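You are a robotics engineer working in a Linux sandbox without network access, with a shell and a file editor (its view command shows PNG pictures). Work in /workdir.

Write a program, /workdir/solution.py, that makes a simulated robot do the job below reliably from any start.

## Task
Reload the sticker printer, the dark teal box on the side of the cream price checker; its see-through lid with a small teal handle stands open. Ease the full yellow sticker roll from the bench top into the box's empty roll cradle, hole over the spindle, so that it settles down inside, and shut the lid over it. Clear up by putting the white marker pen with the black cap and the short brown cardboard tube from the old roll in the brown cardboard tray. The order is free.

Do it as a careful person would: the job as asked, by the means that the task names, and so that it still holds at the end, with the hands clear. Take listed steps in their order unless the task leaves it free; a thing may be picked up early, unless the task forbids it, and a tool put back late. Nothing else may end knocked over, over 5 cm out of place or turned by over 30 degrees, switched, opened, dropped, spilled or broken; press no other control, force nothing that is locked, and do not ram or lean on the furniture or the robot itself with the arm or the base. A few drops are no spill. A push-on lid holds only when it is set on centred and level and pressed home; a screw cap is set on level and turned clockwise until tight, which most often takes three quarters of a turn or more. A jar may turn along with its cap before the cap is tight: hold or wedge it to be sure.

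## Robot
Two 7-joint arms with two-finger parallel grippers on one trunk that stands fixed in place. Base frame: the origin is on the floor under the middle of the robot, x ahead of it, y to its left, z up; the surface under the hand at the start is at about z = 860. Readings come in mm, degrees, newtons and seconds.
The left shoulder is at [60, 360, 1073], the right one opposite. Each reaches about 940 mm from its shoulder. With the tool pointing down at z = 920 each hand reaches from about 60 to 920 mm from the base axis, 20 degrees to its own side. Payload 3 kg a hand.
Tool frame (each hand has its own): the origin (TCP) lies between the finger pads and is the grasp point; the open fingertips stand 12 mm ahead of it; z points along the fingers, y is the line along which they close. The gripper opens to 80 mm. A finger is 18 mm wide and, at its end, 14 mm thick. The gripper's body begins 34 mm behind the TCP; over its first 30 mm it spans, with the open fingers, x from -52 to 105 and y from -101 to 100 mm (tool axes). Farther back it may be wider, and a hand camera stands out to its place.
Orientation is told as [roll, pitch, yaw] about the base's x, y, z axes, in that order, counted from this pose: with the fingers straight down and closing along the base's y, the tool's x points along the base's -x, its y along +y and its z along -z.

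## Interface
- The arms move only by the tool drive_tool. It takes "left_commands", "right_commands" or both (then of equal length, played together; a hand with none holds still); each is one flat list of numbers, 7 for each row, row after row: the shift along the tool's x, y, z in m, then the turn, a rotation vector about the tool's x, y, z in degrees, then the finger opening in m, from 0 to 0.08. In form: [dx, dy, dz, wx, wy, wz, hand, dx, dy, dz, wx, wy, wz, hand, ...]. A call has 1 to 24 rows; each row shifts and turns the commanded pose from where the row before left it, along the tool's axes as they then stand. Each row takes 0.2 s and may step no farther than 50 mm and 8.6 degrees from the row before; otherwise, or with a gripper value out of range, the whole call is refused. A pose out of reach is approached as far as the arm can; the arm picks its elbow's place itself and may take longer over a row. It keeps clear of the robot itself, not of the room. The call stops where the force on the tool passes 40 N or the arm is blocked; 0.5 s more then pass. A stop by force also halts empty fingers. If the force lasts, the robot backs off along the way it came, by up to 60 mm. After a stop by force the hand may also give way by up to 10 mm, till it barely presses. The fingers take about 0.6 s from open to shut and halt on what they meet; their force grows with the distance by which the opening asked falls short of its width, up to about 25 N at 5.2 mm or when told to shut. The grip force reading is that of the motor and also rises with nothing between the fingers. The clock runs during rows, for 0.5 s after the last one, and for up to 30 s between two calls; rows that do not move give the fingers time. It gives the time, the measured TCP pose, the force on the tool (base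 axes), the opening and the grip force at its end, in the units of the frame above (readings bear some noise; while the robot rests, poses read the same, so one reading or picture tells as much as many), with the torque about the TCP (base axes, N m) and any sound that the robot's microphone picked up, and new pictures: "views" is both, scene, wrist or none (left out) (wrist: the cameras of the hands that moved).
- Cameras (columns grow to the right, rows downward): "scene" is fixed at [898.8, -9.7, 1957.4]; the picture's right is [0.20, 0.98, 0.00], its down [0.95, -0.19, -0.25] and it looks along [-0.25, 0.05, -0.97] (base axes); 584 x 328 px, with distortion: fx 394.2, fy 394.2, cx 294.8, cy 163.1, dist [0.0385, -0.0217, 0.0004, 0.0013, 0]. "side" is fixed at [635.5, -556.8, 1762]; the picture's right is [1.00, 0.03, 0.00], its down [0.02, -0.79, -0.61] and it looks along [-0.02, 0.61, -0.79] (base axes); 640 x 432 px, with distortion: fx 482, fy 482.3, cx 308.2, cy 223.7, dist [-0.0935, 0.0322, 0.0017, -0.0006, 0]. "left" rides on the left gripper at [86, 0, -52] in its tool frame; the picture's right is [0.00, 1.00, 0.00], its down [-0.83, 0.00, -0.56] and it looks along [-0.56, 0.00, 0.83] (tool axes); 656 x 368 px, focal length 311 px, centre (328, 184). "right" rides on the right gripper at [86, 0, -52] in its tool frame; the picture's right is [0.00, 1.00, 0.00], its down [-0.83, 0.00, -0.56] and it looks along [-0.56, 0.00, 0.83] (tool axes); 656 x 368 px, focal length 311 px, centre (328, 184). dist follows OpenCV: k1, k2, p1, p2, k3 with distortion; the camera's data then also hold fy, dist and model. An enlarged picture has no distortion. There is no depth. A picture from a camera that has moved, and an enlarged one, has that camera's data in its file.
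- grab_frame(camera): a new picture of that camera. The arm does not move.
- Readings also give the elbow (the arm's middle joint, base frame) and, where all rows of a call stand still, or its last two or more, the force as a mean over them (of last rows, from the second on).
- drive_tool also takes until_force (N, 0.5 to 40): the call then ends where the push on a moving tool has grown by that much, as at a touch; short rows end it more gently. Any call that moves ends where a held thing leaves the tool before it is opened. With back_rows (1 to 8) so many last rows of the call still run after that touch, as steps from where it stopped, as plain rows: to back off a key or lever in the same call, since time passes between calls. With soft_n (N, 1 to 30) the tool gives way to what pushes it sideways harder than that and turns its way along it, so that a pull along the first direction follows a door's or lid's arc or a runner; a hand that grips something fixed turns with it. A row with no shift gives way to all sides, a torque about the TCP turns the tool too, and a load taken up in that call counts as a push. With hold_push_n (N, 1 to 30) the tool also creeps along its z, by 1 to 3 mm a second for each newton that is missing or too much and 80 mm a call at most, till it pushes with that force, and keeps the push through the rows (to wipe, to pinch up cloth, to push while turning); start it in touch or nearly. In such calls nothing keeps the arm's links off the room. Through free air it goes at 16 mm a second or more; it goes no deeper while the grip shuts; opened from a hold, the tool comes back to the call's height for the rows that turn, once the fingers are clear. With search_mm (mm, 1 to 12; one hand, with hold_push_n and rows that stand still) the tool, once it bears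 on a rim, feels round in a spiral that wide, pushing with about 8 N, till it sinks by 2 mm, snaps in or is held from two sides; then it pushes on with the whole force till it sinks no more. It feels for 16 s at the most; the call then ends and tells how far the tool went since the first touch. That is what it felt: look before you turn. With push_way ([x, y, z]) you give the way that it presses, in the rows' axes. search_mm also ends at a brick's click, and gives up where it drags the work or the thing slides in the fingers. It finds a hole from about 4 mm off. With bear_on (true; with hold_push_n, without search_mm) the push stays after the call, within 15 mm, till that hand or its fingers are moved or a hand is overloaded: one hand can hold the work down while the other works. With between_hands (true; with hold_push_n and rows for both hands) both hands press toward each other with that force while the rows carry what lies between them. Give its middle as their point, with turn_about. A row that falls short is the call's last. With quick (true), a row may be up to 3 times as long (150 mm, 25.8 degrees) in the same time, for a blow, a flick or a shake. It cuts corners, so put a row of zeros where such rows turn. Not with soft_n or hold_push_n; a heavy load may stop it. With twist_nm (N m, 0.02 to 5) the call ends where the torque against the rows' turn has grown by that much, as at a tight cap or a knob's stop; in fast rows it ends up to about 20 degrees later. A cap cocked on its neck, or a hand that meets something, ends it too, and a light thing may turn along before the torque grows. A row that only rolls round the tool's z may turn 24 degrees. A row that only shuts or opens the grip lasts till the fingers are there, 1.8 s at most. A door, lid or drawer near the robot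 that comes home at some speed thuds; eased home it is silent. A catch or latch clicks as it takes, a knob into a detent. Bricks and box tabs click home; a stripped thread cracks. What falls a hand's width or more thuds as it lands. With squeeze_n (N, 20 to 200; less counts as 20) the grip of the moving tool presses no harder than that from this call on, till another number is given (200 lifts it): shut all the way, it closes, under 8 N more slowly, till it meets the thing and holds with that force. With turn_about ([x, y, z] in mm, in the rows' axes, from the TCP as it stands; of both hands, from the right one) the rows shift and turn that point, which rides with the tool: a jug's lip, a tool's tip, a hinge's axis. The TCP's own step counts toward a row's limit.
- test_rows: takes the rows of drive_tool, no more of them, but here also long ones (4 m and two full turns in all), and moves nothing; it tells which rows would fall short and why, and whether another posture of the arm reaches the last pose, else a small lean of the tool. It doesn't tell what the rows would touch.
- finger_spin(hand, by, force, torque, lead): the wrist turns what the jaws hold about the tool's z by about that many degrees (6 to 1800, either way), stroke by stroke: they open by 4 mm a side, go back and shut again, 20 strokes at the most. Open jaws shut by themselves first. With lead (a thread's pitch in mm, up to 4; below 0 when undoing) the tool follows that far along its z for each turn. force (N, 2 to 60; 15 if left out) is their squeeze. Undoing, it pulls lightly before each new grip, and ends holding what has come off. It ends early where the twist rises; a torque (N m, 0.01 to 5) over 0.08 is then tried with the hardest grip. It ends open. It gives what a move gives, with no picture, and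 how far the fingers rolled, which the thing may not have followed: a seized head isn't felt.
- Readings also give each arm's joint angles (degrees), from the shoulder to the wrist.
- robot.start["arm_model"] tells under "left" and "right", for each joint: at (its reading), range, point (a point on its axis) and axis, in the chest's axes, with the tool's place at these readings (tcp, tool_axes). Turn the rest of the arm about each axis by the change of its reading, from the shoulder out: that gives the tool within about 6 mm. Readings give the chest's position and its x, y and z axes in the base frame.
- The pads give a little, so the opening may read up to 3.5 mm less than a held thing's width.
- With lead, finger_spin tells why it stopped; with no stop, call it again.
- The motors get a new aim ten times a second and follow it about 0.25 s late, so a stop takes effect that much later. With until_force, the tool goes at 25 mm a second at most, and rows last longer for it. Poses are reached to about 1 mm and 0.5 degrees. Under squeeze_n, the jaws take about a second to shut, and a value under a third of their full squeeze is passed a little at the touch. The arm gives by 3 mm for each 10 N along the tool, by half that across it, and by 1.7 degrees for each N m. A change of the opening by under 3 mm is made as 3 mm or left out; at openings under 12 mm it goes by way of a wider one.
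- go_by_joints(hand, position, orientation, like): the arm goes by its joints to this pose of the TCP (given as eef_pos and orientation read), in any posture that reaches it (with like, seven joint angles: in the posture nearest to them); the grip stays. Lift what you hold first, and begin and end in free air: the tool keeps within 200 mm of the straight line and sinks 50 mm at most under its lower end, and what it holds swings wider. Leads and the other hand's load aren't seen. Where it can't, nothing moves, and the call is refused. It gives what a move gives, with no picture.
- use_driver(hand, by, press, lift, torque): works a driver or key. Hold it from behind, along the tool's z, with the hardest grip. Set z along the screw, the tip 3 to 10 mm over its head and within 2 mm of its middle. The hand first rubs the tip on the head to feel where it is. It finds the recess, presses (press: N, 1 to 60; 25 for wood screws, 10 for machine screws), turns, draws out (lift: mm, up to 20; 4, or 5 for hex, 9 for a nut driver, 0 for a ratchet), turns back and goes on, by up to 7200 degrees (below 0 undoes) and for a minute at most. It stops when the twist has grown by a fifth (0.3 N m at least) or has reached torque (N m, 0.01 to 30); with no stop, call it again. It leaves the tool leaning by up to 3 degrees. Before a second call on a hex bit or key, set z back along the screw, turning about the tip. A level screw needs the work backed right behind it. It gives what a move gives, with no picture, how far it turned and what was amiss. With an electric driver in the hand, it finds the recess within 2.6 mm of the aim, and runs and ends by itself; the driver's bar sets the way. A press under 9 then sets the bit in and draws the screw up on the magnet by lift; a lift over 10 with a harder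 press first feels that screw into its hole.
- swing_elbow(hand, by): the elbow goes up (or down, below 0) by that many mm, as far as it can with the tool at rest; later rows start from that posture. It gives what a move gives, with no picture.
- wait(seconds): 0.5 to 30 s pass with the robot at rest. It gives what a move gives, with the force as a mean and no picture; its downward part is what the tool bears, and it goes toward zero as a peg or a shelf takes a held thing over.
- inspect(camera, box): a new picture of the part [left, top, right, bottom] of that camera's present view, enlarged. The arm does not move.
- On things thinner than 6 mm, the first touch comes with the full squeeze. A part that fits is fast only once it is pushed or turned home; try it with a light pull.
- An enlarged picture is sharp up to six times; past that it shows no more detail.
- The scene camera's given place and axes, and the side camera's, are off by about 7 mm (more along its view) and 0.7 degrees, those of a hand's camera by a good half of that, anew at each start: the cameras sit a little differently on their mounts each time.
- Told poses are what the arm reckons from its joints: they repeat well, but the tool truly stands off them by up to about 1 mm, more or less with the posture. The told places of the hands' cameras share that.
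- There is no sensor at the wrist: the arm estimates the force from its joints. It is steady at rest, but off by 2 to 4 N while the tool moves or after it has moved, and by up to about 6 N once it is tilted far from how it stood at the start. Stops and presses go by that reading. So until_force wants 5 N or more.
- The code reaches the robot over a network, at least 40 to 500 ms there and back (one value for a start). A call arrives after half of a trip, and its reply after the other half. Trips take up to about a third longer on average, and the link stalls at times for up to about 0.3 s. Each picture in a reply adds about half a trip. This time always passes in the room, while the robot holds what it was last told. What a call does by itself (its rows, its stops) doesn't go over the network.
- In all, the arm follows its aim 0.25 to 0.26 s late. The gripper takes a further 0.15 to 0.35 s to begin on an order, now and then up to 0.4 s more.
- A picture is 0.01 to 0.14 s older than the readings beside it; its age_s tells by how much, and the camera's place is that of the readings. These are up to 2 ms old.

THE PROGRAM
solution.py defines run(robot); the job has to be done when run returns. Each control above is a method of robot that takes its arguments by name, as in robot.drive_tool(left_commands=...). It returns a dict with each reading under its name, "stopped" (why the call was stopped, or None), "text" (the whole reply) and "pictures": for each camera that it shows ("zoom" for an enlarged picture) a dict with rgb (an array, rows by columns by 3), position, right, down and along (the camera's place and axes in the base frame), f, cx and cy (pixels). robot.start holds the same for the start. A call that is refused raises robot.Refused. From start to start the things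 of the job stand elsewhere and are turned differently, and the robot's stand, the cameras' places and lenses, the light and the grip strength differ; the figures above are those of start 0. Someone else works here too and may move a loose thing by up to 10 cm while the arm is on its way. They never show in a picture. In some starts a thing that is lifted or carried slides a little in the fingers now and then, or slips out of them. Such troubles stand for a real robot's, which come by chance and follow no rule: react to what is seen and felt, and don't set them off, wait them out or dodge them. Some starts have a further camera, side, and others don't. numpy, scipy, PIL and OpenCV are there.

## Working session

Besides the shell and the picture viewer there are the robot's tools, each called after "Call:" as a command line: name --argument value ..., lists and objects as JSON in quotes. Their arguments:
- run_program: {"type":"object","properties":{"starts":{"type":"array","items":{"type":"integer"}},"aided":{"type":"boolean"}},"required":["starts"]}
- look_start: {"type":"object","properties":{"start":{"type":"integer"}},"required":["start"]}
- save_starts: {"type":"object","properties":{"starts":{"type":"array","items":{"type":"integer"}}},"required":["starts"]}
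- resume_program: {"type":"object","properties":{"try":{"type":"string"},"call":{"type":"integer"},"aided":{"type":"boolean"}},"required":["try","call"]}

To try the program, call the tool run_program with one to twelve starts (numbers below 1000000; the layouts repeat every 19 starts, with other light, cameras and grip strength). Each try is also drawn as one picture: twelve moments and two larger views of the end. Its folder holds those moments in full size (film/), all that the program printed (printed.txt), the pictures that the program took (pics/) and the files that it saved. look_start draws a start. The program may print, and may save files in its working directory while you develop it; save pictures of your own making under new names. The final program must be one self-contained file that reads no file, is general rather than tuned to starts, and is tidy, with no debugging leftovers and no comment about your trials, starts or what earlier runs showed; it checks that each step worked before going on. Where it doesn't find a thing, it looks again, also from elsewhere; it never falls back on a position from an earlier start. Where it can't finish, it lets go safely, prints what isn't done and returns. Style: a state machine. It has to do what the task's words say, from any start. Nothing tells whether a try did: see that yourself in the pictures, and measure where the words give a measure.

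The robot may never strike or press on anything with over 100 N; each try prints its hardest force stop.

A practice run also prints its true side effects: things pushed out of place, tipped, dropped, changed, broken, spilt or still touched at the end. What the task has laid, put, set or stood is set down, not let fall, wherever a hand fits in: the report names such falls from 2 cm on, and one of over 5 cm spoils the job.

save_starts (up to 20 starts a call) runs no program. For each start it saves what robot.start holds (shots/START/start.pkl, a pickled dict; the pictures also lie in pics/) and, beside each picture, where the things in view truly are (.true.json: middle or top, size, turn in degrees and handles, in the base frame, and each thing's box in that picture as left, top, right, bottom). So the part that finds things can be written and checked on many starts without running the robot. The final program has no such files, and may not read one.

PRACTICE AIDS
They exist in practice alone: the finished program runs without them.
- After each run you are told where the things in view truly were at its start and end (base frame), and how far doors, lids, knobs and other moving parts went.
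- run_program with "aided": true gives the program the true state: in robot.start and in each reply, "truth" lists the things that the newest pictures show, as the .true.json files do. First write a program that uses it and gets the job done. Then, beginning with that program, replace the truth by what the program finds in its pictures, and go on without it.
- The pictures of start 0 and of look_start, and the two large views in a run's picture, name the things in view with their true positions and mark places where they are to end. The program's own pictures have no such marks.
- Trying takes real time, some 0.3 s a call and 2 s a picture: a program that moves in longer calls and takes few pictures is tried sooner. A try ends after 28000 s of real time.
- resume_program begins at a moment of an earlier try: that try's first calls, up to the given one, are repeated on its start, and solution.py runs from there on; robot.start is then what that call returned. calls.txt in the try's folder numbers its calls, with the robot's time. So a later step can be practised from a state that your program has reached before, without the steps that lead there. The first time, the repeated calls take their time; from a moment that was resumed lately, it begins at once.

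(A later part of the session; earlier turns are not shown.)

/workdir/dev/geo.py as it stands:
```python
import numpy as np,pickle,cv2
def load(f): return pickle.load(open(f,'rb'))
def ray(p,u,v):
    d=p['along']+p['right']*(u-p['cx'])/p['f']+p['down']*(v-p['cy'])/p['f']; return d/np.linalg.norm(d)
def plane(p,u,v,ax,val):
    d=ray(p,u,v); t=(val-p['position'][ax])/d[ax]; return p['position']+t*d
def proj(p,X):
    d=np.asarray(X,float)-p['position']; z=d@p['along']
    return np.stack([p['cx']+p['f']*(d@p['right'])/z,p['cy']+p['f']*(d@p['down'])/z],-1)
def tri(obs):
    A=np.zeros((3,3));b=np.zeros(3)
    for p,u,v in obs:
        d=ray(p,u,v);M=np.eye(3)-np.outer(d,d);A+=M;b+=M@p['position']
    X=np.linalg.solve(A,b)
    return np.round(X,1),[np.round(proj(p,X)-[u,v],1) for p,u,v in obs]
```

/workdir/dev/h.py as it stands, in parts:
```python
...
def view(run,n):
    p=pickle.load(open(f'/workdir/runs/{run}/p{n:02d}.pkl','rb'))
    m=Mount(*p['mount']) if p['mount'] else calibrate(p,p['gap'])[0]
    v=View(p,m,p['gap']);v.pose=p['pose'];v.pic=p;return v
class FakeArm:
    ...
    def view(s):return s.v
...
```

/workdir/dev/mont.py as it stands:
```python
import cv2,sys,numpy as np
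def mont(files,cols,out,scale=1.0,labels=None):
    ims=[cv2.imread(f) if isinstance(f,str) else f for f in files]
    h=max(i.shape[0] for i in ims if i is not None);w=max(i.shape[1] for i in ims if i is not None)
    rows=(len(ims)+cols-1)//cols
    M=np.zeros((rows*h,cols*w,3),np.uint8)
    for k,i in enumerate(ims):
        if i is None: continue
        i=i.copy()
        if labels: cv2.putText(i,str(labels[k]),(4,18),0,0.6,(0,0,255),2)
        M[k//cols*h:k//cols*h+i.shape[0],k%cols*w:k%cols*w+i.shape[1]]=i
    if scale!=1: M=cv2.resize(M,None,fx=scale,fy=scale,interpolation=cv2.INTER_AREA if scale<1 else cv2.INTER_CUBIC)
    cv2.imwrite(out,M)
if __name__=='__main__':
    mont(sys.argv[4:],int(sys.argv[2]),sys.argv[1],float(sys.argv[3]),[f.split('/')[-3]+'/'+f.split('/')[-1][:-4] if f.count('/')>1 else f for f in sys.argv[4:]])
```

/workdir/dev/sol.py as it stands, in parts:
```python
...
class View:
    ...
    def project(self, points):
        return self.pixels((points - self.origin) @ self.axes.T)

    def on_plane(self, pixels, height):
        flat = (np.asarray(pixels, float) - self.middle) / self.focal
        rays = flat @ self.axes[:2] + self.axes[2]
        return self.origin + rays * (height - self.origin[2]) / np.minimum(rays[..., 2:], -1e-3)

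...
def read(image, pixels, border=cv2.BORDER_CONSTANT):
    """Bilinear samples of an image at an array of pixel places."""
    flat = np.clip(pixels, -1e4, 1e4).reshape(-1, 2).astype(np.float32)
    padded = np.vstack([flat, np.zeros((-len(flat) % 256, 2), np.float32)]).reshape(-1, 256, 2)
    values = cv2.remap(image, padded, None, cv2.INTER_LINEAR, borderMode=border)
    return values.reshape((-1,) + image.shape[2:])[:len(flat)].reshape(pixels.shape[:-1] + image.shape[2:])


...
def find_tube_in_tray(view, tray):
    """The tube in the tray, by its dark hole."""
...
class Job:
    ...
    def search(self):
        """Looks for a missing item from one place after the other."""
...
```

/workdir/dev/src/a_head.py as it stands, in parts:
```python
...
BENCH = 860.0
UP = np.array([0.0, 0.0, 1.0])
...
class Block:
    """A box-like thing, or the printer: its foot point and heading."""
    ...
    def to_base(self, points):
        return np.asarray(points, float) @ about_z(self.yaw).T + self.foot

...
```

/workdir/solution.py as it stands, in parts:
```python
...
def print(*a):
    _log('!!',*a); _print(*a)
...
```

```bash
cd /workdir/dev; cat src/c_plan.py src/d_arm.py; cat h.py; cat mk.py; cat lg.py show.py
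```

```text
# ------------------------------------------------------------------ planning
# A pose is [x, y, z, heading, lean, tilt]: the fingers tilt from straight down towards the heading,
# where the camera is, and the whole hand leans sideways about it.

def axes_of(poses):
    angles = np.asarray(poses, float)[..., 3:] * [1, 1, -1]
    return Rotation.from_euler("ZXY", angles, degrees=True).as_matrix() * [1, -1, -1]


def raised(pose, height):
    return pose + np.array([0, 0, height, 0, 0, 0])


def grid(*ranges):
    return np.stack(np.meshgrid(*ranges, indexing="ij"), axis=-1).reshape(-1, len(ranges)).astype(float)


def skin(low, high, spacing):
    """Points on the faces of a box."""
    points = grid(*(np.linspace(a, b, int(np.ceil((b - a) / spacing)) + 1) for a, b in zip(low, high)))
    return points[((points == low) | (points == high)).any(axis=1)]


@lru_cache(maxsize=None)
def hand_points(opening):
    finger = np.vstack([skin(low, high, 5) for low, high in FINGER]) + [0, opening / 2, 0]
    body = [skin(low, high, spacing) for (low, high), spacing in zip(HAND, (8, 8, 8, 16))]
    return np.vstack([finger, finger * [1, -1, 1], *body])


def stretch(side, poses):
    """Least distance from the shoulder to the wrist's centre."""
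    fingers = axes_of(poses)[..., 2]
    flange = poses[..., :3] - FLANGE * fingers - SHOULDER * [1, side, 1]
    along = (flange * fingers).sum(axis=-1)
    return np.hypot(along, np.sqrt((flange ** 2).sum(axis=-1) - along ** 2) - WRIST_OFFSET)


def wind(side, poses):
    """How far the hand is turned outward from the line of the arm."""
    line = np.degrees(np.arctan2(poses[..., 1] - side * SHOULDER[1], poses[..., 0] - SHOULDER[0]))
    return side * (poses[..., 3] - line)


def strain(side, poses):
    """Cost of awkward poses; infinite beyond the arm's reach."""
    far, turned = stretch(side, poses), wind(side, poses)
    cost = 0.3 * np.maximum(far - REACH + 25, 0) + 0.03 * np.abs(turned) + 0.1 * np.maximum(turned - 200, 0)
    return np.where((far < REACH) & (turned > WIND[0]) & (turned < WIND[1]), cost, np.inf)


class Relief:
    """The height of everything on the bench, on a grid."""
    CELL, LOW, SIZE = 2.0, np.array([300.0, -760.0]), (700, 500)

    def __init__(self, shapes, target=()):
        self.others, self.target, self.grown = self.draw(shapes), self.draw(target), {}

    def draw(self, shapes):
        heights = np.full(self.SIZE, BENCH, np.float32)
        for shape in sorted(shapes, key=lambda points: points[:, 2].max()):
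            cells = np.round((shape[:, :2] - self.LOW) / self.CELL * 16).astype(np.int32)
            cv2.fillConvexPoly(heights, cv2.convexHull(cells), float(shape[:, 2].max()), shift=4)
        return heights

    def heights(self, margin):
        if margin not in self.grown:
            disc = cv2.getStructuringElement(cv2.MORPH_ELLIPSE, (2 * int(margin / self.CELL) + 1,) * 2)
            grown = cv2.dilate(self.others, disc)
            self.grown[margin] = np.maximum(grown + margin / 2 * (grown > BENCH + 2 * TRAY_WALL), self.target)
        return self.grown[margin]

    def lowest(self, poses, points, margin):
        """For each pose, the TCP height at which these points of the tool come down on something."""
        heights, result = self.heights(margin), [np.zeros(0)]
        for first in range(0, len(poses), 200):
            some = poses[first:first + 200]
            offsets = (axes_of(some) @ points.T).astype(np.float32)
            cells = (offsets[:, :2] + (some[:, :2] - self.LOW)[..., None].astype(np.float32)) / self.CELL + 0.5
            columns, rows = (np.clip(cells[:, k].astype(np.int32), 0, self.SIZE[1 - k] - 1) for k in (0, 1))
            result.append((heights[rows, columns] - offsets[:, 2]).max(axis=1))
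        return np.concatenate(result)


@dataclass
class Load:
    """An item as it sits between the fingers, in the tool frame."""
    name: str
    centre: np.ndarray
    axis: np.ndarray

    @property
    def width(self):
        return 2 * CYLINDERS[self.name][0]

    def points(self):
        radius, length = CYLINDERS[self.name]
        ring = circle(radius, 16)[:, [0, 1]] @ np.array([np.cross(self.axis, [0, 1, 0]), [0, 1, 0]])
        steps = np.linspace(-0.5, 0.5, int(length / 7) + 2) * length
        return self.centre + np.vstack([ring + step * self.axis for step in steps])

    def landed(self, pose, floor):
        """The item as it will rest when it is let go at this pose."""
        axes = axes_of(pose)
        axis = axes @ self.axis
        item = Item(self.name, pose[:3] + axes @ self.centre, bearing(axis), self.name != "pen" and abs(axis[2]) > 0.8)
        return replace(item, centre=np.append(item.centre[:2], floor + item.half_height))


@dataclass
class Grasp:
    pose: np.ndarray
    opening: float
    load: Load
    cost: float


def grasp_poses(side, item, tilts):
    """Poses round an item, the angle by which the closing fingers will turn it, and their costs."""
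    if item.standing:
        facing, tilt = grid(np.arange(-300, 300, 10), tilts).T
        lean = skew = along = 0 * tilt
    else:
        slim = item.name == "pen"
        offsets = (-52, -42, -30, -15, 0, 15, 30, 42, 52) if slim else (-12, 0, 12)
        skews, leans = (np.arange(-40, 41, 10), np.arange(-12, 13, 4)) if slim else ((-10, 0, 10), (0,))
        half_turns, skew, along, lean, tilt = grid(range(-2, 3), skews, offsets, leans, tilts).T
        facing = wrap(item.yaw) + 180 * half_turns + skew
    poses = np.column_stack([item.centre + along[:, None] * heading(item.yaw), facing, lean, tilt])
    if item.standing:
        poses[:, 2] += item.length / 2 - GRIP_DEPTH[item.name]
    cost = strain(side, poses) + 0.016 * skew ** 2 + 0.004 * along ** 2 + 0.17 * lean ** 2 + 0.08 * np.abs(tilt - 25)
    order = np.argsort(cost)[:np.isfinite(cost).sum()]
    return poses[order], skew[order], cost[order]


def in_hand(item, pose, skew):
    """The item in the tool frame once the fingers have closed on it and squared it up."""
    axes, squared = axes_of(pose), about_z(skew)
    centre = squared @ (item.centre - pose[:3]) @ axes
    axis = squared @ item.axis @ axes * [1, 0, 1]
    return Load(item.name, centre * [1, 0, 1], axis / np.linalg.norm(axis))


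def plan_grasps(side, item, shapes, tilts):
    """Ways to come straight down on an item and take it, the best first."""
    relief, others = Relief(shapes, [item.surface()]), Relief(shapes)
    poses, skews, costs = grasp_poses(side, item, tilts)
    widths = (2 * item.radius + 18 * np.abs(np.sin(np.radians(skews)))) / np.cos(np.radians(skews))
    grasps, untried = [], np.ones(len(poses), bool)
    for (margin, spare), penalty in ROOM.items():
        untried &= costs + penalty < min([grasp.cost for grasp in grasps], default=np.inf) + 25
        openings = np.minimum(2 * np.ceil((widths + spare - np.abs(poses[:, 4]) * spare / 30) / 2), 80)
        for opening in np.unique(openings[untried]):
            chosen = np.flatnonzero(untried & (openings == opening))
            trials, hand = poses[chosen], hand_points(opening)
            tips = (axes_of(trials)[:, 2] @ hand[hand[:, 2] > 5].T).min(axis=1)
            trials[:, 2] = np.maximum(trials[:, 2], BENCH + TIP_GAP - tips)
            free = relief.lowest(trials, hand, margin) <= trials[:, 2] - 1
            for k, pose in zip(chosen[free], trials[free]):
                load = in_hand(item, pose, skews[k])
                if not skews[k] or others.lowest(pose[None], load.points(), 4)[0] < pose[2] + 12:
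                    grasps.append(Grasp(pose, opening, load, costs[k] + penalty))
                    untried[k] = False
    return sorted(grasps, key=lambda grasp: grasp.cost)


class Spots:
    """The poses at which a hand may let go of an item over some places."""

    def __init__(self, side, name, places, costs, shapes):
        self.side, self.floor, self.relief = side, places[0, 2], Relief(shapes)
        turns = grid(side * np.arange(-60, 241, 15), [0], np.arange(-20, 56, 5))
        poses = np.column_stack([np.repeat(places + 40 * UP, len(turns), axis=0), np.tile(turns, (len(places), 1))])
        reached = np.isfinite(strain(side, poses))
        self.poses, self.costs = poses[reached], np.repeat(costs, len(turns))[reached]
        self.upward = axes_of(self.poses)[:, 2]
        self.hand_needs = self.relief.lowest(self.poses, hand_points(2 * CYLINDERS[name][0] + RELEASE), 6) + TIP_GAP

    def best(self, load, upright):
        """The pose from which this load comes to rest most gently, and its cost."""
        radius, length = CYLINDERS[load.name]
        points = load.points()
        rise = np.minimum(np.abs(self.upward @ load.axis), 1)
        slant = np.degrees(np.arccos(rise) if upright else np.arcsin(rise))
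        touch = self.floor - (self.upward @ points.T).min(axis=1)
        poses = self.poses.copy()
        poses[:, 2] = np.maximum(self.hand_needs, touch)
        fall = poses[:, 2] + self.upward @ load.centre - self.floor - (length / 2 if upright else radius)
        cost = self.costs + strain(self.side, poses) + 0.1 * slant + 0.5 * fall + 2 * np.maximum(fall - 14, 0)
        if upright:
            cost += 1.5 * slant + 2 * (poses[:, 2] - touch)
        cost[(slant > SLANT[load.name]) | (fall > 40)] = np.inf
        order = np.argsort(cost)[:min(1200, np.isfinite(cost).sum())]
        room = np.full(len(order), np.inf)
        for margin, penalty in ((6, 14), (12, 4), (20, 0)):
            room[self.relief.lowest(poses[order], points[::3], margin) <= touch[order] + 1] = penalty
        if not np.isfinite(room).any():
            return None, np.inf
        best = np.argmin(cost[order] + room)
        return poses[order[best]], cost[order[best]] + room[best]


def plan_transfers(grasps, spots, upright):
    """Pairs of a grasp and a pose to let go at, the best first."""
    plans, known = [], {}
    for grasp in grasps:
        seat = tuple(np.round(np.append(grasp.load.centre / 6, grasp.load.axis * 20)))
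        if len(known) >= 60 or grasp.cost > min([plan[0] for plan in plans], default=np.inf) - 2:
            break
        if seat not in known:
            known[seat] = spots.best(grasp.load, upright)
            release, cost = known[seat]
            if release is not None:
                plans.append((grasp.cost + cost, grasp, release))
    return [plan[1:] for plan in sorted(plans, key=lambda plan: plan[0])]


# -------------------------------------------------------------------- motion

class Mishap(Exception):
    """A step did not work; the job looks again and retries."""


class Arm:
    """One arm: its pose, its fingers, its camera and what it holds."""

    def __init__(self, robot, name):
        self.robot, self.name, self.side = robot, name, 1 if name == "left" else -1
        self.mount = self.load = self.rest_joints = None
        self.opening, self.heard = OPEN, ""
        self.note(robot.start, np.array([[0, 0, 0, 180.0 * self.side, 0, 0]]))

    def note(self, reply, path):
        """Takes in the readings after a move along this path."""
        self.gap, self.joints = reply[self.name + "_finger_gap"], reply[self.name + "_joint angles"]
        self.heard += str(reply.get("heard") or "")
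        axes = Rotation.from_euler("xyz", reply[self.name + "_orientation"], degrees=True).as_matrix() * [-1, 1, -1]
        angles = Rotation.from_matrix(axes * [1, -1, -1]).as_euler("ZXY", degrees=True) * [1, 1, -1]
        near = path[np.abs(wrap(path[:, 3] - angles[0])).argmin(), 3]
        angles[0] = near + wrap(angles[0] - near)
        self.measured = np.append(reply[self.name + "_eef_pos"], angles)
        arrived = not reply.get("stopped") and (np.abs(self.measured - path[-1]) < [1.2] * 3 + [0.7] * 3).all()
        self.pose = path[-1].copy() if arrived else self.measured.copy()

    def rows(self, path):
        poses = np.vstack([self.pose, path])
        axes = axes_of(poses)
        shifts = np.einsum("ni,nij->nj", np.diff(poses[:, :3], axis=0), axes[:-1]) / 1000
        turns = Rotation.from_matrix(axes[:-1].transpose(0, 2, 1) @ axes[1:]).as_rotvec(degrees=True)
        return {self.name + "_commands":
                np.column_stack([shifts, turns, np.full(len(path), self.opening / 1000)]).ravel().tolist()}

    def drive(self, *targets, step=40.0, **options):
        """Straight moves through the targets; returns why the arm stopped early, or None."""
        path = [self.pose]
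        for target in targets:
            change = target - path[-1]
            count = max(np.linalg.norm(change[:3]) / step, np.abs(change[3:]).sum() / 8.0, 1)
            path.extend(np.linspace(path[-1], target, int(np.ceil(count)) + 1)[1:])
        for first in range(1, len(path), 24):
            part = np.array(path[first:first + 24])
            reply = self.robot.drive_tool(**self.rows(part), **options)
            self.note(reply, np.vstack([self.pose, part]))
            if reply["stopped"]:
                return reply["stopped"]
        return None

    def move(self, *targets, step=40.0):
        """A move through free air, which has to arrive."""
        for _ in range(3):
            stopped = self.drive(*targets, step=step)
            self.check_hold()
            if stopped:
                raise Mishap(f"the {self.name} arm was stopped: {stopped}")
            if np.array_equal(self.pose, targets[-1]):
                return
            targets = targets[-1:]
        if (np.abs(self.pose - targets[-1]) > 3).any():
            raise Mishap(f"the {self.name} arm fell short")

    def reachable(self, pose):
        """The pose, drawn in towards the shoulder as far as the arm's reach needs."""
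        pose = pose.copy()
        inward = -heading(bearing(pose[:3] - SHOULDER * [1, self.side, 1]))
        pose[:3] += 1.1 * max(stretch(self.side, pose) - REACH, 0) * inward
        return pose

    def route(self, start, target, relief, load):
        """A way to the target that passes over everything on the bench, and no higher than it has to."""
        count = int(max(apart(start, target) / 30, np.abs(target - start)[3:].sum() / 8)) + 1
        way = np.linspace(start, target, count + 1)
        way[1:-1] = np.reshape([self.reachable(pose) for pose in way[1:-1]], (-1, 6))
        points = hand_points(OPEN) if load is None else np.vstack([hand_points(load.width), load.points()])
        way[:, 2] = np.maximum(way[:, 2], maximum_filter1d(relief.lowest(way, points, 14) + 18, 3))
        return way

    def travel(self, target, relief):
        way = self.route(self.pose, target, relief, self.load)
        if way[0, 2] > self.pose[2] + 5:
            self.move(way[0], step=25)
        self.move(*way[1:], step=40 if self.load else 48)
        if way[-1, 2] > target[2]:
            self.move(target, step=25)

    def can_follow(self, way):
        some = np.array(way)[np.unique(np.linspace(0, len(way) - 1, 24).round().astype(int))]
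        try:
            return "fall short" not in self.robot.test_rows(**self.rows(some))["text"]
        except self.robot.Refused:
            return False

    def swing(self, target, posture, relief):
        """Rises over the open bench, then goes by the joints, so that the elbow ends in a known place."""
        if self.pose[2] < ALOFT - 15:
            self.travel(self.reachable(np.append(STAGING[self.name], self.pose[3:])), relief)
        angles = Rotation.from_matrix(axes_of(target) * [-1, 1, -1]).as_euler("xyz", degrees=True)
        try:
            reply = self.robot.go_by_joints(hand=self.name, position=target[:3].tolist(),
                                            orientation=angles.tolist(), like=list(posture))
        except self.robot.Refused:
            self.travel(target, relief)
            return
        self.note(reply, np.linspace(self.pose, target, 12))
        if reply["stopped"]:
            raise Mishap(f"the {self.name} arm was stopped: {reply['stopped']}")

    def rest(self, relief):
        """Back to the resting pose, out of the other arm's way."""
        if self.rest_joints is not None and np.abs(self.pose - REST[self.name]).max() > 3:
            self.swing(REST[self.name], self.rest_joints, relief)

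    def fingers(self, opening, **options):
        self.opening = opening
        self.drive(self.pose, **options)

    def holds(self, name):
        width = 2 * CYLINDERS[name][0]
        return max(0.7 * width, GRIP[name][0] + 1.3) < self.gap < width + 3

    def check_hold(self):
        if self.load is not None and not self.holds(self.load.name):
            name, self.load = self.load.name, None
            raise Mishap(f"the {name} slipped out of the fingers")

    def picture(self):
        return self.robot.grab_frame(camera=self.name)["pictures"][self.name]

    def view(self):
        return View(self.picture(), self.mount, self.gap)

    def above(self, place, height):
        """A pose from which the camera looks down on this place from this height."""
        shoulder = SHOULDER * [1, self.side, 1]
        tilt = np.interp(apart(place, shoulder) + height, (800, 950), (18, CAMERA_TILT))
        pose = np.array([0, 0, 0, 0.7 * bearing(place - shoulder), 0, tilt])
        sight = axes_of(pose) @ CAMERA_AXES[2]
        pose[:3] = np.append(place[:2], BENCH) + sight * height / sight[2] - axes_of(pose) @ CAMERA_AT
        return self.reachable(pose)
"offline harness: view(run,n) -> View; job with printer set"
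import mk,pickle,re,numpy as np
exec(mk.build())
np.set_printoptions(precision=1,suppress=True,linewidth=200)
def view(run,n):
    p=pickle.load(open(f'/workdir/runs/{run}/p{n:02d}.pkl','rb'))
    m=Mount(*p['mount']) if p['mount'] else calibrate(p,p['gap'])[0]
    v=View(p,m,p['gap']);v.pose=p['pose'];v.pic=p;return v
class FakeArm:
    load=None
    def __init__(s,v):s.v=v;s.pose=v.pose
    def view(s):return s.v
def job(run):
    j=Job.__new__(Job);j.tray=j.sponge=None;j.items=dict.fromkeys(CYLINDERS);j.done=set()
    j.printer=find_printer(view(run,2));return j
def know(j): return ' '.join(f'{k}:{v and (v.centre.round(1).tolist(),round(float(v.yaw)),"S" if v.standing else "L")}' for k,v in j.items.items())+f' tray {j.tray and (j.tray.foot[:2].round(1).tolist(),round(float(j.tray.yaw),1))} sp {j.sponge and j.sponge.foot[:2]}'
import glob,sys
def build(parts=None):
    return ''.join(open(f).read() for f in sorted(glob.glob('/workdir/dev/src/*.py')) if parts is None or f.split('/')[-1][0] in parts)
if __name__=='__main__':
    s=build()
    open('/workdir/dev/sol.py','w').write(s)
    open('/workdir/solution.py','w').write(s+''.join(open(f'/workdir/dev/{a}.txt').read() for a in sys.argv[1:]))
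import sys,re
# compact log: lg.py RUN [from-pattern] [n lines] ; moves only when notable or with -m
f=sys.argv[1];full='-m' in sys.argv;args=[a for a in sys.argv[2:] if a!='-m']
L=open(f'/workdir/runs/{f}/log.txt').read().split('\n')
if args: L=L[next(i for i,l in enumerate(L) if re.search(args[0],l)):]
out=[]
for l in L:
    l=re.sub(r'np.float64|array|dtype=float32|pose=|load=|Load|Grasp|name=|Block|Mount','',l);l=re.sub(r' +',' ',l).replace('[ ','[').replace('. ',' ').replace('.]',']').replace('True','S').replace('False','L').replace("'",'')
    l=re.sub(r'(\.\d)\d+',r'\1',l)
    if l.startswith(' mv') and not full and not re.search('stopp|click|thud|ended',l): continue
    out.append(l[:230])
print('\n'.join(out[:int(args[1]) if len(args)>1 else 500]))
import sys,cv2,numpy as np
from geo import load
from mont import mont
out=sys.argv[1];cols=int(sys.argv[2]);sc=float(sys.argv[3])
fs=sys.argv[4:]
mont([load(f)['rgb'][...,::-1].copy() for f in fs],cols,out,sc,[f.split('/')[-2].split('_')[-1]+'/'+f.split('/')[-1][:-4] for f in fs])
```

```bash
cd /workdir; ls; ls runs; cd dev; python3 lg.py 014_start48 "STATE check_cradle" 60 -m | cut -c1-220 | head -120
```

```text
dev
pics
runs
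shots
solution.py
start0
002_start0
003_start0
004_start0
005_start0
006_start1
006_start10
006_start12
006_start18
006_start2
006_start9
007_start0
008_start0
009_start1
009_start10
009_start12
009_start2
009_start3
009_start9
010_start11
010_start14
010_start16
010_start17
010_start18
010_start3
011_start23
011_start24
011_start25
011_start26
011_start27
011_start32
011_start34
011_start35
012_start32
013_start32
014_start27
014_start32
014_start38
014_start39
014_start47
014_start48
STATE check_cradle roll
 mv r t 165.1 [692.7 -257.6 1072 -32.6 0 45 ] err [-0.7 -0.4 -0.6 0.2 0.4 0.1] gap 80.0 G 0.0 F [0.1, -2.2, -2.1] E -215 J [88, 25, -80, 124, -21, 20, -113] 
 pic 24 r [692 -258 1071.4 -32.5 0.4 45.1]
 rolltop None
!! check_cradle: the roll isnt down in the cradle
STATE recover roll
 mv r t 167.0 [692.7 -257.6 1122 -32.6 0 45 ] err [-0.2 -0.8 -0.9 0.1 0.4 0 ] gap 80.0 G 0.1 F [-0.8, -1.2, -2.5] E -236 J [95, 21, -87, 121, -23, 26, -115] 
 mv r t 169.3 [680 -20 1165 -32.6 0 45 ] err [-0.8 -1 -0.8 -0.1 0.3 0 ] gap 80.0 G 0.0 F [-0.2, -3.8, 0.2] E -155 J [91, 35, -69, 93, -10, 52, -110] 
 mv r t 172.3 [540 -180 1230 -10 0 15] err [-0.7 0.1 -0.1 -0.1 0 -0 ] gap 80.0 G 0.0 F [-0.5, -1.0, -1.8] E -360 J [20, -17, 3, 117, -8, 67, -145] 
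STATE choose roll
STATE search roll
 mv l t 175.1 [705.4 135.7 1058.8 -13.2 0 34 ] err [-0.2 -1.4 1 0.1 0 -0.1] gap 80.0 G 0.0 F [-0.9, 1.5, -1.4] E 293 J [35, 13, -16, 117, -2, 17, -171] 
 mv l t 176.0 [705.4 135.7 1058.8 -13.2 0 34 ] err [0.5 -0 -0.8 0.1 0 0 ] gap 80.0 G 0.1 F [-0.1, 1.3, -1.5] E 294 J [35, 13, -16, 118, -2, 16, -172] 
 pic 25 l [705.9 135.7 1058 -13.1 0 34 ]
 know {roll: None, tube: None, pen: ([935.3, 125.9, 872.0], 181, L)} tray (([949.1, 100.1]), 0.0) sp [658.5 -40.5]
 mv l t 179.6 [914.5 183.4 1058.8 -8.1 0 34 ] err [-0.2 -0.4 0.7 -0.5 -0.2 0.3] gap 80.0 G 0.0 F [0.1, 1.3, -3.0] E 283 J [18, 49, -11, 59, 8, 38, -180] 
 pic 26 l [914.3 183 1059.5 -8.5 -0.2 34.3]
 know {roll: None, tube: None, pen: ([935.3, 125.9, 872.0], 181, L)} tray (([948.7, 100 ]), 0.0) sp [658.5 -40.5]
 mv l t 182.7 [738.2 -38.7 1058.8 -21 0 34 ] err [-0.9 0.5 0.5 -0.1 -0.2 0.4] gap 80.0 G 0.1 F [0.1, 0.0, -2.2] E 221 J [42, 30, -14, 92, 1, 25, -169] 
 pic 27 l [737.3 -38.2 1059.3 -21.1 -0.2 34.4]
 know {roll: ([705.1, -315.5, 882.0], 0, S), tube: None, pen: ([935.3, 125.9, 872.0], 181, L)} tray (([948.7, 100 ]), 0.0) sp [658.5 -40.5]
STATE aim roll
 mv l t 186.1 [660 270 1165 -21 0 34] err [0.5 0.5 -0.4 -0.3 -0.2 0.2] gap 80.0 G 0.1 F [0.1, 0.9, -1.5] E 365 J [24, -7, -16, 125, 12, 29, -202] 
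 mv l t 188.4 [520 360 1220 25 0 15] err [-0.1 -0.2 0.3 -0.1 0 0 ] gap 80.0 G 0.1 F [-1.0, 0.3, -1.4] E 424 J [28, -28, -20, 127, -19, 68, -141] 
 mv r t 190.6 [679.9 -316.7 1106.5 2.8 0 28.3] err [-0.4 -0.3 0.3 0.1 0.3 -0.1] gap 80.0 G 0.0 F [-2.1, -0.3, -0.4] E -355 J [14, 0, -10, 124, -1, 28, -178] 
 mv r t 192.1 [679.9 -316.7 1023.4 2.8 0 28.3] err [-0.6 -0.1 30.5 -0 0.1 -0.1] gap 80.0 G 0.1 F [-4.1, -0.8, 2.0] E -349 J [14, 3, -10, 128, 0, 21, -178] stopped in row 4 (right hand): the force on the tool passed its l
!! aim: the right arm was stopped: stopped in row 4 (right hand): the force on the tool passed its limit at 41 N (the readings are from after the stop); the commanded pose is now the measured one
STATE recover roll
 mv r t 193.8 [679.3 -316.8 1103.9 2.7 0.1 28.2] err [0 0.3 0.7 0 0 0 ] gap 80.0 G 0.0 F [-0.2, -1.0, -0.6] E -354 J [13, 0, -9, 124, -1, 28, -178] 
 mv r t 196.6 [680 -20 1165 2.7 0.1 28.2] err [-0.2 0.9 0.8 -0.1 0 -0.1] gap 80.0 G 0.0 F [0.4, 0.0, 0.6] E -284 J [28, 13, 4, 96, -19, 47, -142] 
 mv r t 198.5 [540 -180 1230 -10 0 15] err [-0.5 0.7 0.5 0 0.1 0.3] gap 80.0 G 0.1 F [0.0, -2.1, -1.6] E -360 J [20, -17, 3, 117, -8, 67, -145] 
STATE choose roll
STATE search tube
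 mv l t 201.2 [705.8 135.7 1158.8 -13.2 0 34 ] err [-0.3 -1.1 0.5 -0.3 0.1 0.1] gap 80.0 G 0.0 F [0.0, 1.2, -1.9] E 312 J [38, 6, -19, 110, -3, 30, -172] 
 pic 28 l [705.5 134.6 1159.3 -13.4 0.1 34.1]
 know {roll: ([705.1, -315.5, 882.0], 0, S), tube: None, pen: ([935.3, 125.9, 872.0], 181, L)} tray (([948.7, 100 ]), 0.0) sp [658 -40]
 mv l t 203.9 [909 184.6 1158.8 -8.1 0 34 ] err [-0.8 -1.9 -0.5 -0.1 -0.2 -0.2] gap 80.0 G 0.1 F [0.5, 1.0, -1.8] E 283 J [20, 49, -16, 46, 12, 53, -180] 
 mv l t 204.9 [909 184.6 1158.8 -8.1 0 34 ] err [-0.1 0.3 0.9 0 -0.1 0 ] gap 80.0 G 0.0 F [0.5, 0.4, -2.2] E 284 J [20, 49, -16, 45, 12, 53, -180] 
 pic 29 l [908.9 184.9 1159.7 -8.1 -0.1 34 ]
 know {roll: ([705.1, -315.5, 882.0], 0, S), tube: None, pen: ([935.3, 125.9, 872.0], 181, L)} tray (([948.4, 101.1]), 0.0) sp [658 -40]
 mv l t 209.1 [738.5 -38.8 1158.8 -21 0 34 ] err [-0.3 1.2 -0.9 -0.2 0.2 0.2] gap 80.0 G 0.1 F [-0.4, 0.6, -2.0] E 241 J [38, 25, -8, 84, -4, 38, -168] 
 mv l t 210.8 [738.5 -38.8 1158.8 -21 0 34 ] err [0.4 -0.4 -0.1 -0.2 0.2 0.2] gap 80.0 G 0.0 F [-0.8, 1.5, -1.7] E 241 J [38, 25, -8, 83, -4, 38, -168] 
 pic 30 l [738.9 -39.2 1158.7 -21.2 0.2 34.2]
 know {roll: ([705.1, -315.5, 882.0], 0, S), tube: None, pen: ([935.3, 125.9, 872.0], 181, L)} tray (([948.4, 101.1]), 0.0) sp [658.3 -38.5]
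 mv l t 214.0 [605 203.5 1158.8 -11 0 34 ] err [-0 -0.7 0 -0 0.2 0.1] gap 80.0 G 0.2 F [0.9, -0.3, -2.5] E 378 J [31, -14, -14, 133, -14, 27, -164] 
 pic 31 l [605 202.8 1158.8 -11 0.2 34.1]
 know {roll: ([705.1, -315.5, 882.0], 0, S), tube: None, pen: ([935.3, 125.9, 872.0], 181, L)} tray (([948.4, 101.1]), 0.0) sp [658 -39]
 mv l t 216.3 [520 360 1220 25 0 15] err [-0.2 -0.3 0 -0.1 -0.1 0.4] gap 80.0 G 0.0 F [-0.6, 0.8, -1.6] E 423 J [28, -28, -20, 127, -19, 68, -141] 
 mv r t 218.0 [637.3 -249.3 1158.8 7.4 0 34 ] err [-0.3 0.3 1.1 0.2 -0.1 0 ] gap 80.0 G 0.2 F [0.2, 0.8, -1.0] E -363 J [19, -10, -8, 130, -7, 27, -171] 
 pic 32 r [637 -249 1159.9 7.6 -0.1 34 ]
 know {roll: ([705.1, -315.5, 882.0], 0, S), tube: None, pen: ([935.3, 125.9, 872.0], 181, L)} tray (([948.4, 101.1]), 0.0) sp [660.7 -41.5]
 mv r t 221.0 [540 -180 1230 -10 0 15] err [-0.3 0.7 0.2 0.2 0.1 0 ] gap 80.0 G 0.1 F [0.1, 1.5, -0.1] E -360 J [21, -17, 2, 117, -8, 67, -145] 
 mv l t 225.3 [842.2 -0.9 1158.8 -17.1 0 34 ] err [0.3 0.3 -0.9 0.1 0.1 0 ] gap 80.0 G 0.0 F [0.7, 0.7, -1.7] E 230 J [29, 46, -7, 50, 0, 51, -171] 
 pic 33 l [842.5 -0.6 1157.9 -17 0.1 34 ]
 know {roll: ([705.1, -315.5, 882.0], 0, S), tube: None, pen: ([935.3, 125.9, 872.0], 181, L)} tray (([950 , 101.5]), -0.4) sp [660.7 -41.5]
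STATE check_tray tube
 mv l t 227.6 [909.7 109.6 1068.8 -11.3 0 34 ] err [-0.2 0.2 -0.1 -0.2 -0.1 -0.1] gap 80.0 G 0.1 F [-0.2, 1.3, -2.2] E 262 J [21, 55, -9, 48, 5, 44, -176] 
 pic 34 l [909.5 109.8 1068.7 -11.6 -0.1 33.9]
 know {roll: ([705.1, -315.5, 882.0], 0, S), tube: None, pen: ([935.3, 125.9, 872.0], 181, L)} tray (([949.4, 99.6]), -0.4) sp [660.7 -41.5]
!! check_tray: the tube isnt to be seen in the tray
```

```bash
cd /workdir/dev; cat dbg.txt | head -80; ls ../runs/014_start48 | head -30; cat ../runs/014_start48/printed.txt | tail -30 | cut -c1-250
```

```text
# ---- debugging layer (never part of the final file)
import pickle as _pk, time as _tm
_N=[0]; _LOG=open('log.txt','w')
def _log(*a):
    _LOG.write(' '.join(str(x) for x in a)+'\n'); _LOG.flush()
_print=print
def print(*a):
    _log('!!',*a); _print(*a)
np.set_printoptions(precision=1,suppress=True,linewidth=200)
_pic=Arm.picture
def _picture(self):
    p=_pic(self); _N[0]+=1
    d=dict(p); d.update(gap=self.gap,pose=self.measured,mount=self.mount and (self.mount.shift,self.mount.twist,self.mount.grey),hand=self.name)
    _pk.dump(d,open(f'p{_N[0]:02d}.pkl','wb')); _log('  pic',_N[0],self.name[0],self.measured)
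    return p
Arm.picture=_picture
_note=Arm.note
def _n(self,reply,path):
    _note(self,reply,path)
    _log('    mv',self.name[0],'t',reply['time_s'],path[-1],'err',self.measured-path[-1],'gap',self.gap,'G',reply[self.name+'_gripper_force'],'F',reply[self.name+'_contact_force'],'E',int(reply[self.name+'_elbow'][1]),'J',np.round(self.joints).astype(int).tolist(),reply.get('stopped') or '',reply.get('heard') or '')
Arm.note=_n
_cal=calibrate
def calibrate(p,g):
    r=_cal(p,g); _log('  cal',r); return r
_cf=Arm.can_follow
def _c(self,way):
    r=_cf(self,way)
    if not r: _log('  cannot follow',way[-1],stretch(self.side,way[-1]),wind(self.side,way[-1]))
    return r
Arm.can_follow=_c
def _wrap(name):
    f=getattr(Job,name)
    def g(self,*a):
        if name!='look': _log('STATE',name,self.name)
        r=f(self,*a)
        if name in('look','check_tray','approach'): _log('  know',{k:v and (v.centre.round(1).tolist(),round(float(v.yaw)),v.standing) for k,v in self.items.items()},'tray',self.tray and (self.tray.foot[:2],round(float(self.tray.yaw),1)),'sp',self.sponge and self.sponge.foot[:2])
        if name=='plan': _log('  plan',self.arm.name,self.goal,self.grasp)
        if name in('prepare','seat_roll'): _log('  printer',self.printer)
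        return r
    g.__name__=name; setattr(Job,name,g)
for _s in 'prepare survey choose search aim plan approach take set_down check_tray seat_roll check_cradle shut_lid recover look'.split(): _wrap(_s)
_frt=find_roll_top
def find_roll_top(v,h,w,sd=0.01):
    r=_frt(v,h,w,sd)
    if sd>1:_log('  rolltop',r)
    return r
calls.txt
film
film.png
log.txt
p01.pkl
p02.pkl
p03.pkl
p04.pkl
p05.pkl
p06.pkl
p07.pkl
p08.pkl
p09.pkl
p10.pkl
p11.pkl
p12.pkl
p13.pkl
p14.pkl
p15.pkl
p16.pkl
p17.pkl
p18.pkl
p19.pkl
p20.pkl
p21.pkl
p22.pkl
p23.pkl
p24.pkl
p25.pkl
p26.pkl
check_tray: the tube isn't to be seen in the tray
check_tray: the tube isn't to be seen in the tray
check_cradle: the roll isn't down in the cradle
aim: the right arm was stopped: stopped in row 4 (right hand): the force on the tool passed its limit at 41 N (the readings are from after the stop); the commanded pose is now the measured one
check_tray: the tube isn't to be seen in the tray
aim: the right arm was stopped: stopped in row 4 (right hand): the force on the tool passed its limit at 48 N (the readings are from after the stop); the commanded pose is now the measured one
plan: no hand can get at the roll
plan: no hand can get at the roll
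aim: the right arm was stopped: stopped in row 4 (right hand): the force on the tool passed its limit at 47 N (the readings are from after the stop); the commanded pose is now the measured one
aim: the right arm was stopped: stopped in row 4 (right hand): the force on the tool passed its limit at 40 N (the readings are from after the stop); the commanded pose is now the measured one
aim: the right arm was stopped: stopped in row 4 (right hand): the force on the tool passed its limit at 54 N (the readings are from after the stop); the commanded pose is now the measured one
Not done: the roll isn't in the cradle; the lid isn't shut
```

```bash
cd /workdir/dev; cat > idx.py <<'EOF'
"index of saved pictures: (run, n, arm, state, name, know-line)"
import glob,re,os
def index(pat='0*'):
    out=[]
    for f in sorted(glob.glob(f'/workdir/runs/{pat}/log.txt')):
        run=f.split('/')[-2];state=name=None;L=open(f).read().split('\n')
        for i,l in enumerate(L):
            if l.startswith('STATE'): _,state,name=l.split()[:3]
            m=re.match(r'\s+pic (\d+) (\w)',l)
            if m and os.path.exists(f'/workdir/runs/{run}/p{int(m[1]):02d}.pkl'): out.append((run,int(m[1]),m[2],state,name,L[i+1]))
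    return out
if __name__=='__main__':
    import collections
    I=index();print(len(I));print(collections.Counter((i[3],i[4]) for i in I))
EOF
python3 idx.py; du -sh /workdir/runs; df -h /workdir | tail -1
python3 - <<'EOF'
from idx import *
import subprocess
I=index()
fs=[f'/workdir/runs/{i[0]}/p{i[1]:02d}.pkl' for i in I if i[3]=='check_tray' and i[4]=='tube' and not(i[0] in('014_start48','014_start39') and i[1]>21)]
print(len(fs))
subprocess.run(['python3','show.py','/tmp/m.png','6','0.45']+fs)
EOF
```

```text
761
Counter({('aim', 'tube'): 150, ('search', 'tube'): 139, ('prepare', 'None'): 84, ('survey', 'None'): 54, ('approach', 'roll'): 36, ('aim', 'pen'): 34, ('approach', 'pen'): 34, ('aim', 'roll'): 33, ('approach', 'tube'): 29, ('check_tray', 'tube'): 29, ('set_down', 'pen'): 27, ('check_tray', 'pen'): 27, ('seat_roll', 'roll'): 26, ('check_cradle', 'roll'): 26, ('set_down', 'tube'): 26, ('search', 'roll'): 5, ('search', 'pen'): 1, ('plan', 'pen'): 1})
1.2G	/workdir/runs
/dev/vda        252G  2.6G   79G   4% /
27
```

View /tmp/m.png

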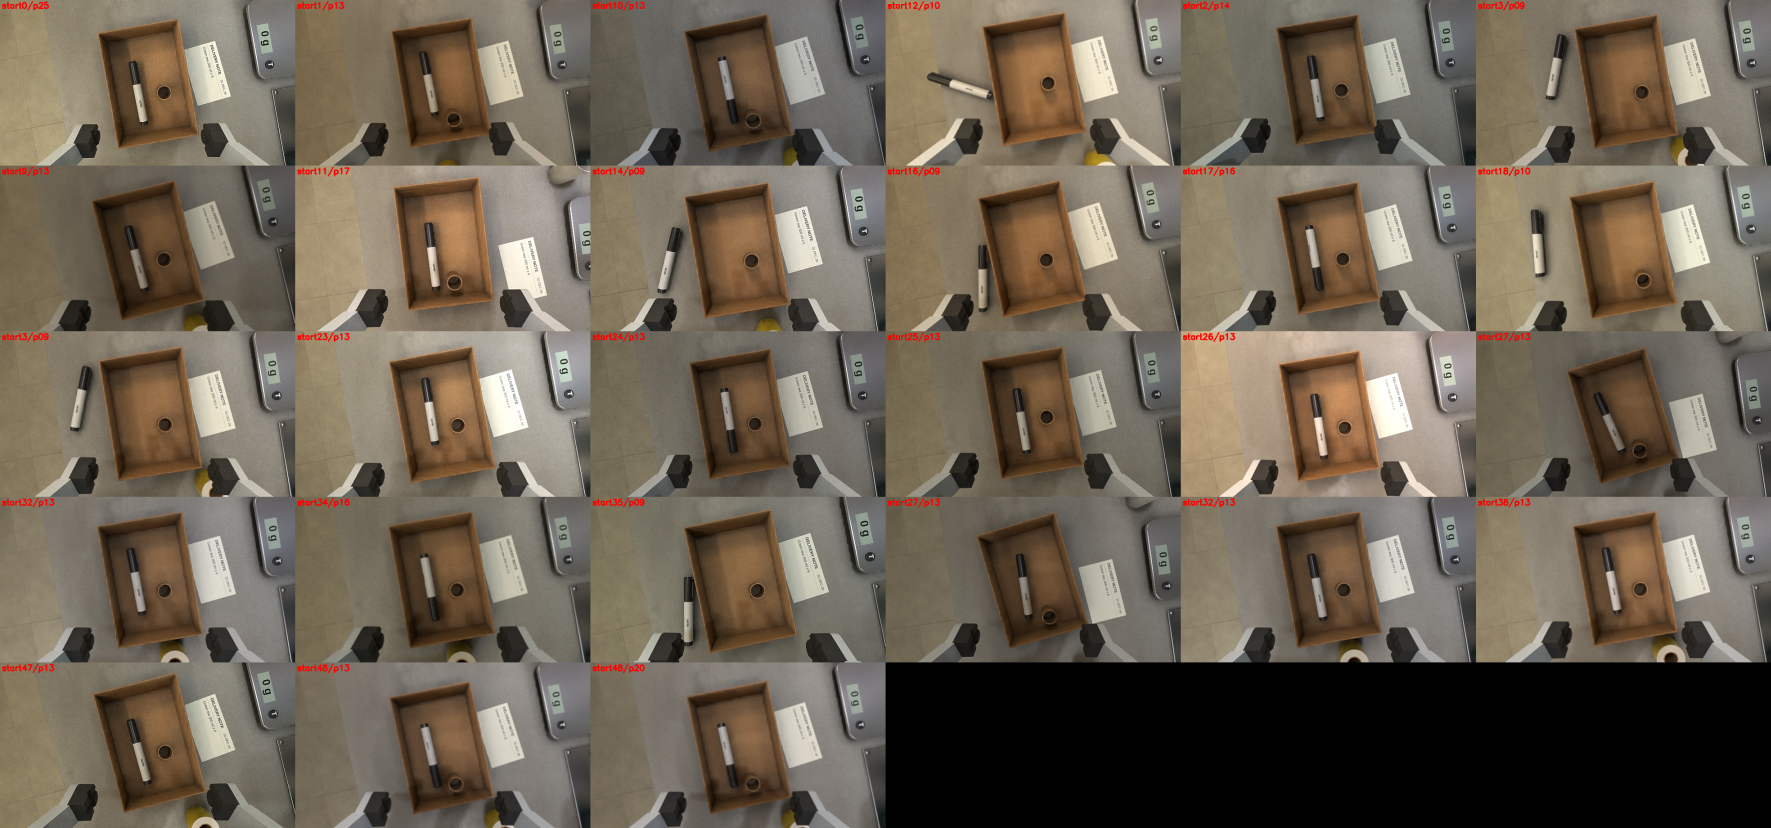

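```bash
cd /workdir/dev; cat > t20.py <<'EOF'
from h import *
from idx import *
import pickle
I=index()
# collect tube cases with a reference position parsed from later know lines
cases=[]
for run,n,arm,state,name,nxt in I:
    if name!='tube' or state not in('aim','approach','check_tray'): continue
    if run in('014_start39',) and n>14: continue
    if run=='014_start48' and n>21: continue
    if run[:3] in ('012','013'): continue
    cases.append((run,n,state,nxt))
crops=[]
for run,n,state,nxt in cases:
    if state=='approach':continue
    v=view(run,n)
    if state=='check_tray':
        m=re.search(r"tray \(array\(\[\s*([-\d.]+),?\s+([-\d.]+)\s*\]\), ([-\d.]+)",nxt);tray=Block(np.array([float(m[1]),float(m[2]),BENCH]),float(m[3]))
        t=find_tube_in_tray(v,tray)
        c=t.centre if t else tray.to_base([-80,-20,25])
        if t is None: c=v.on_plane([355,272],907)-22*UP
    else: c=v.on_plane([328,184],860)+22*UP
    px=v.project(c+22*UP).round().astype(int)
    im=np.pad(v.pic['rgb'],((50,50),(50,50),(0,0)))[px[1]+50-40:px[1]+50+40,px[0]+50-40:px[0]+50+40]
    im=cv2.resize(im,None,fx=2,fy=2,interpolation=cv2.INTER_CUBIC)[...,::-1].copy()
    cv2.putText(im,run[1:3]+run[9:]+'/'+str(n),(2,12),0,.4,(0,0,255),1);crops.append(im)
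while len(crops)%11:crops.append(crops[0]*0)
cv2.imwrite('/tmp/m.png',np.vstack([np.hstack(crops[i:i+11]) for i in range(0,len(crops),11)]))
EOF
python3 t20.py
```

```text
Traceback (most recent call last):
  File "/workdir/dev/t20.py", line 18, in <module>
    m=re.search(r"tray \(array\(\[\s*([-\d.]+),?\s+([-\d.]+)\s*\]\), ([-\d.]+)",nxt);tray=Block(np.array([float(m[1]),float(m[2]),BENCH]),float(m[3]))
                                                                                                                ~^^^
TypeError: 'NoneType' object is not subscriptable
```

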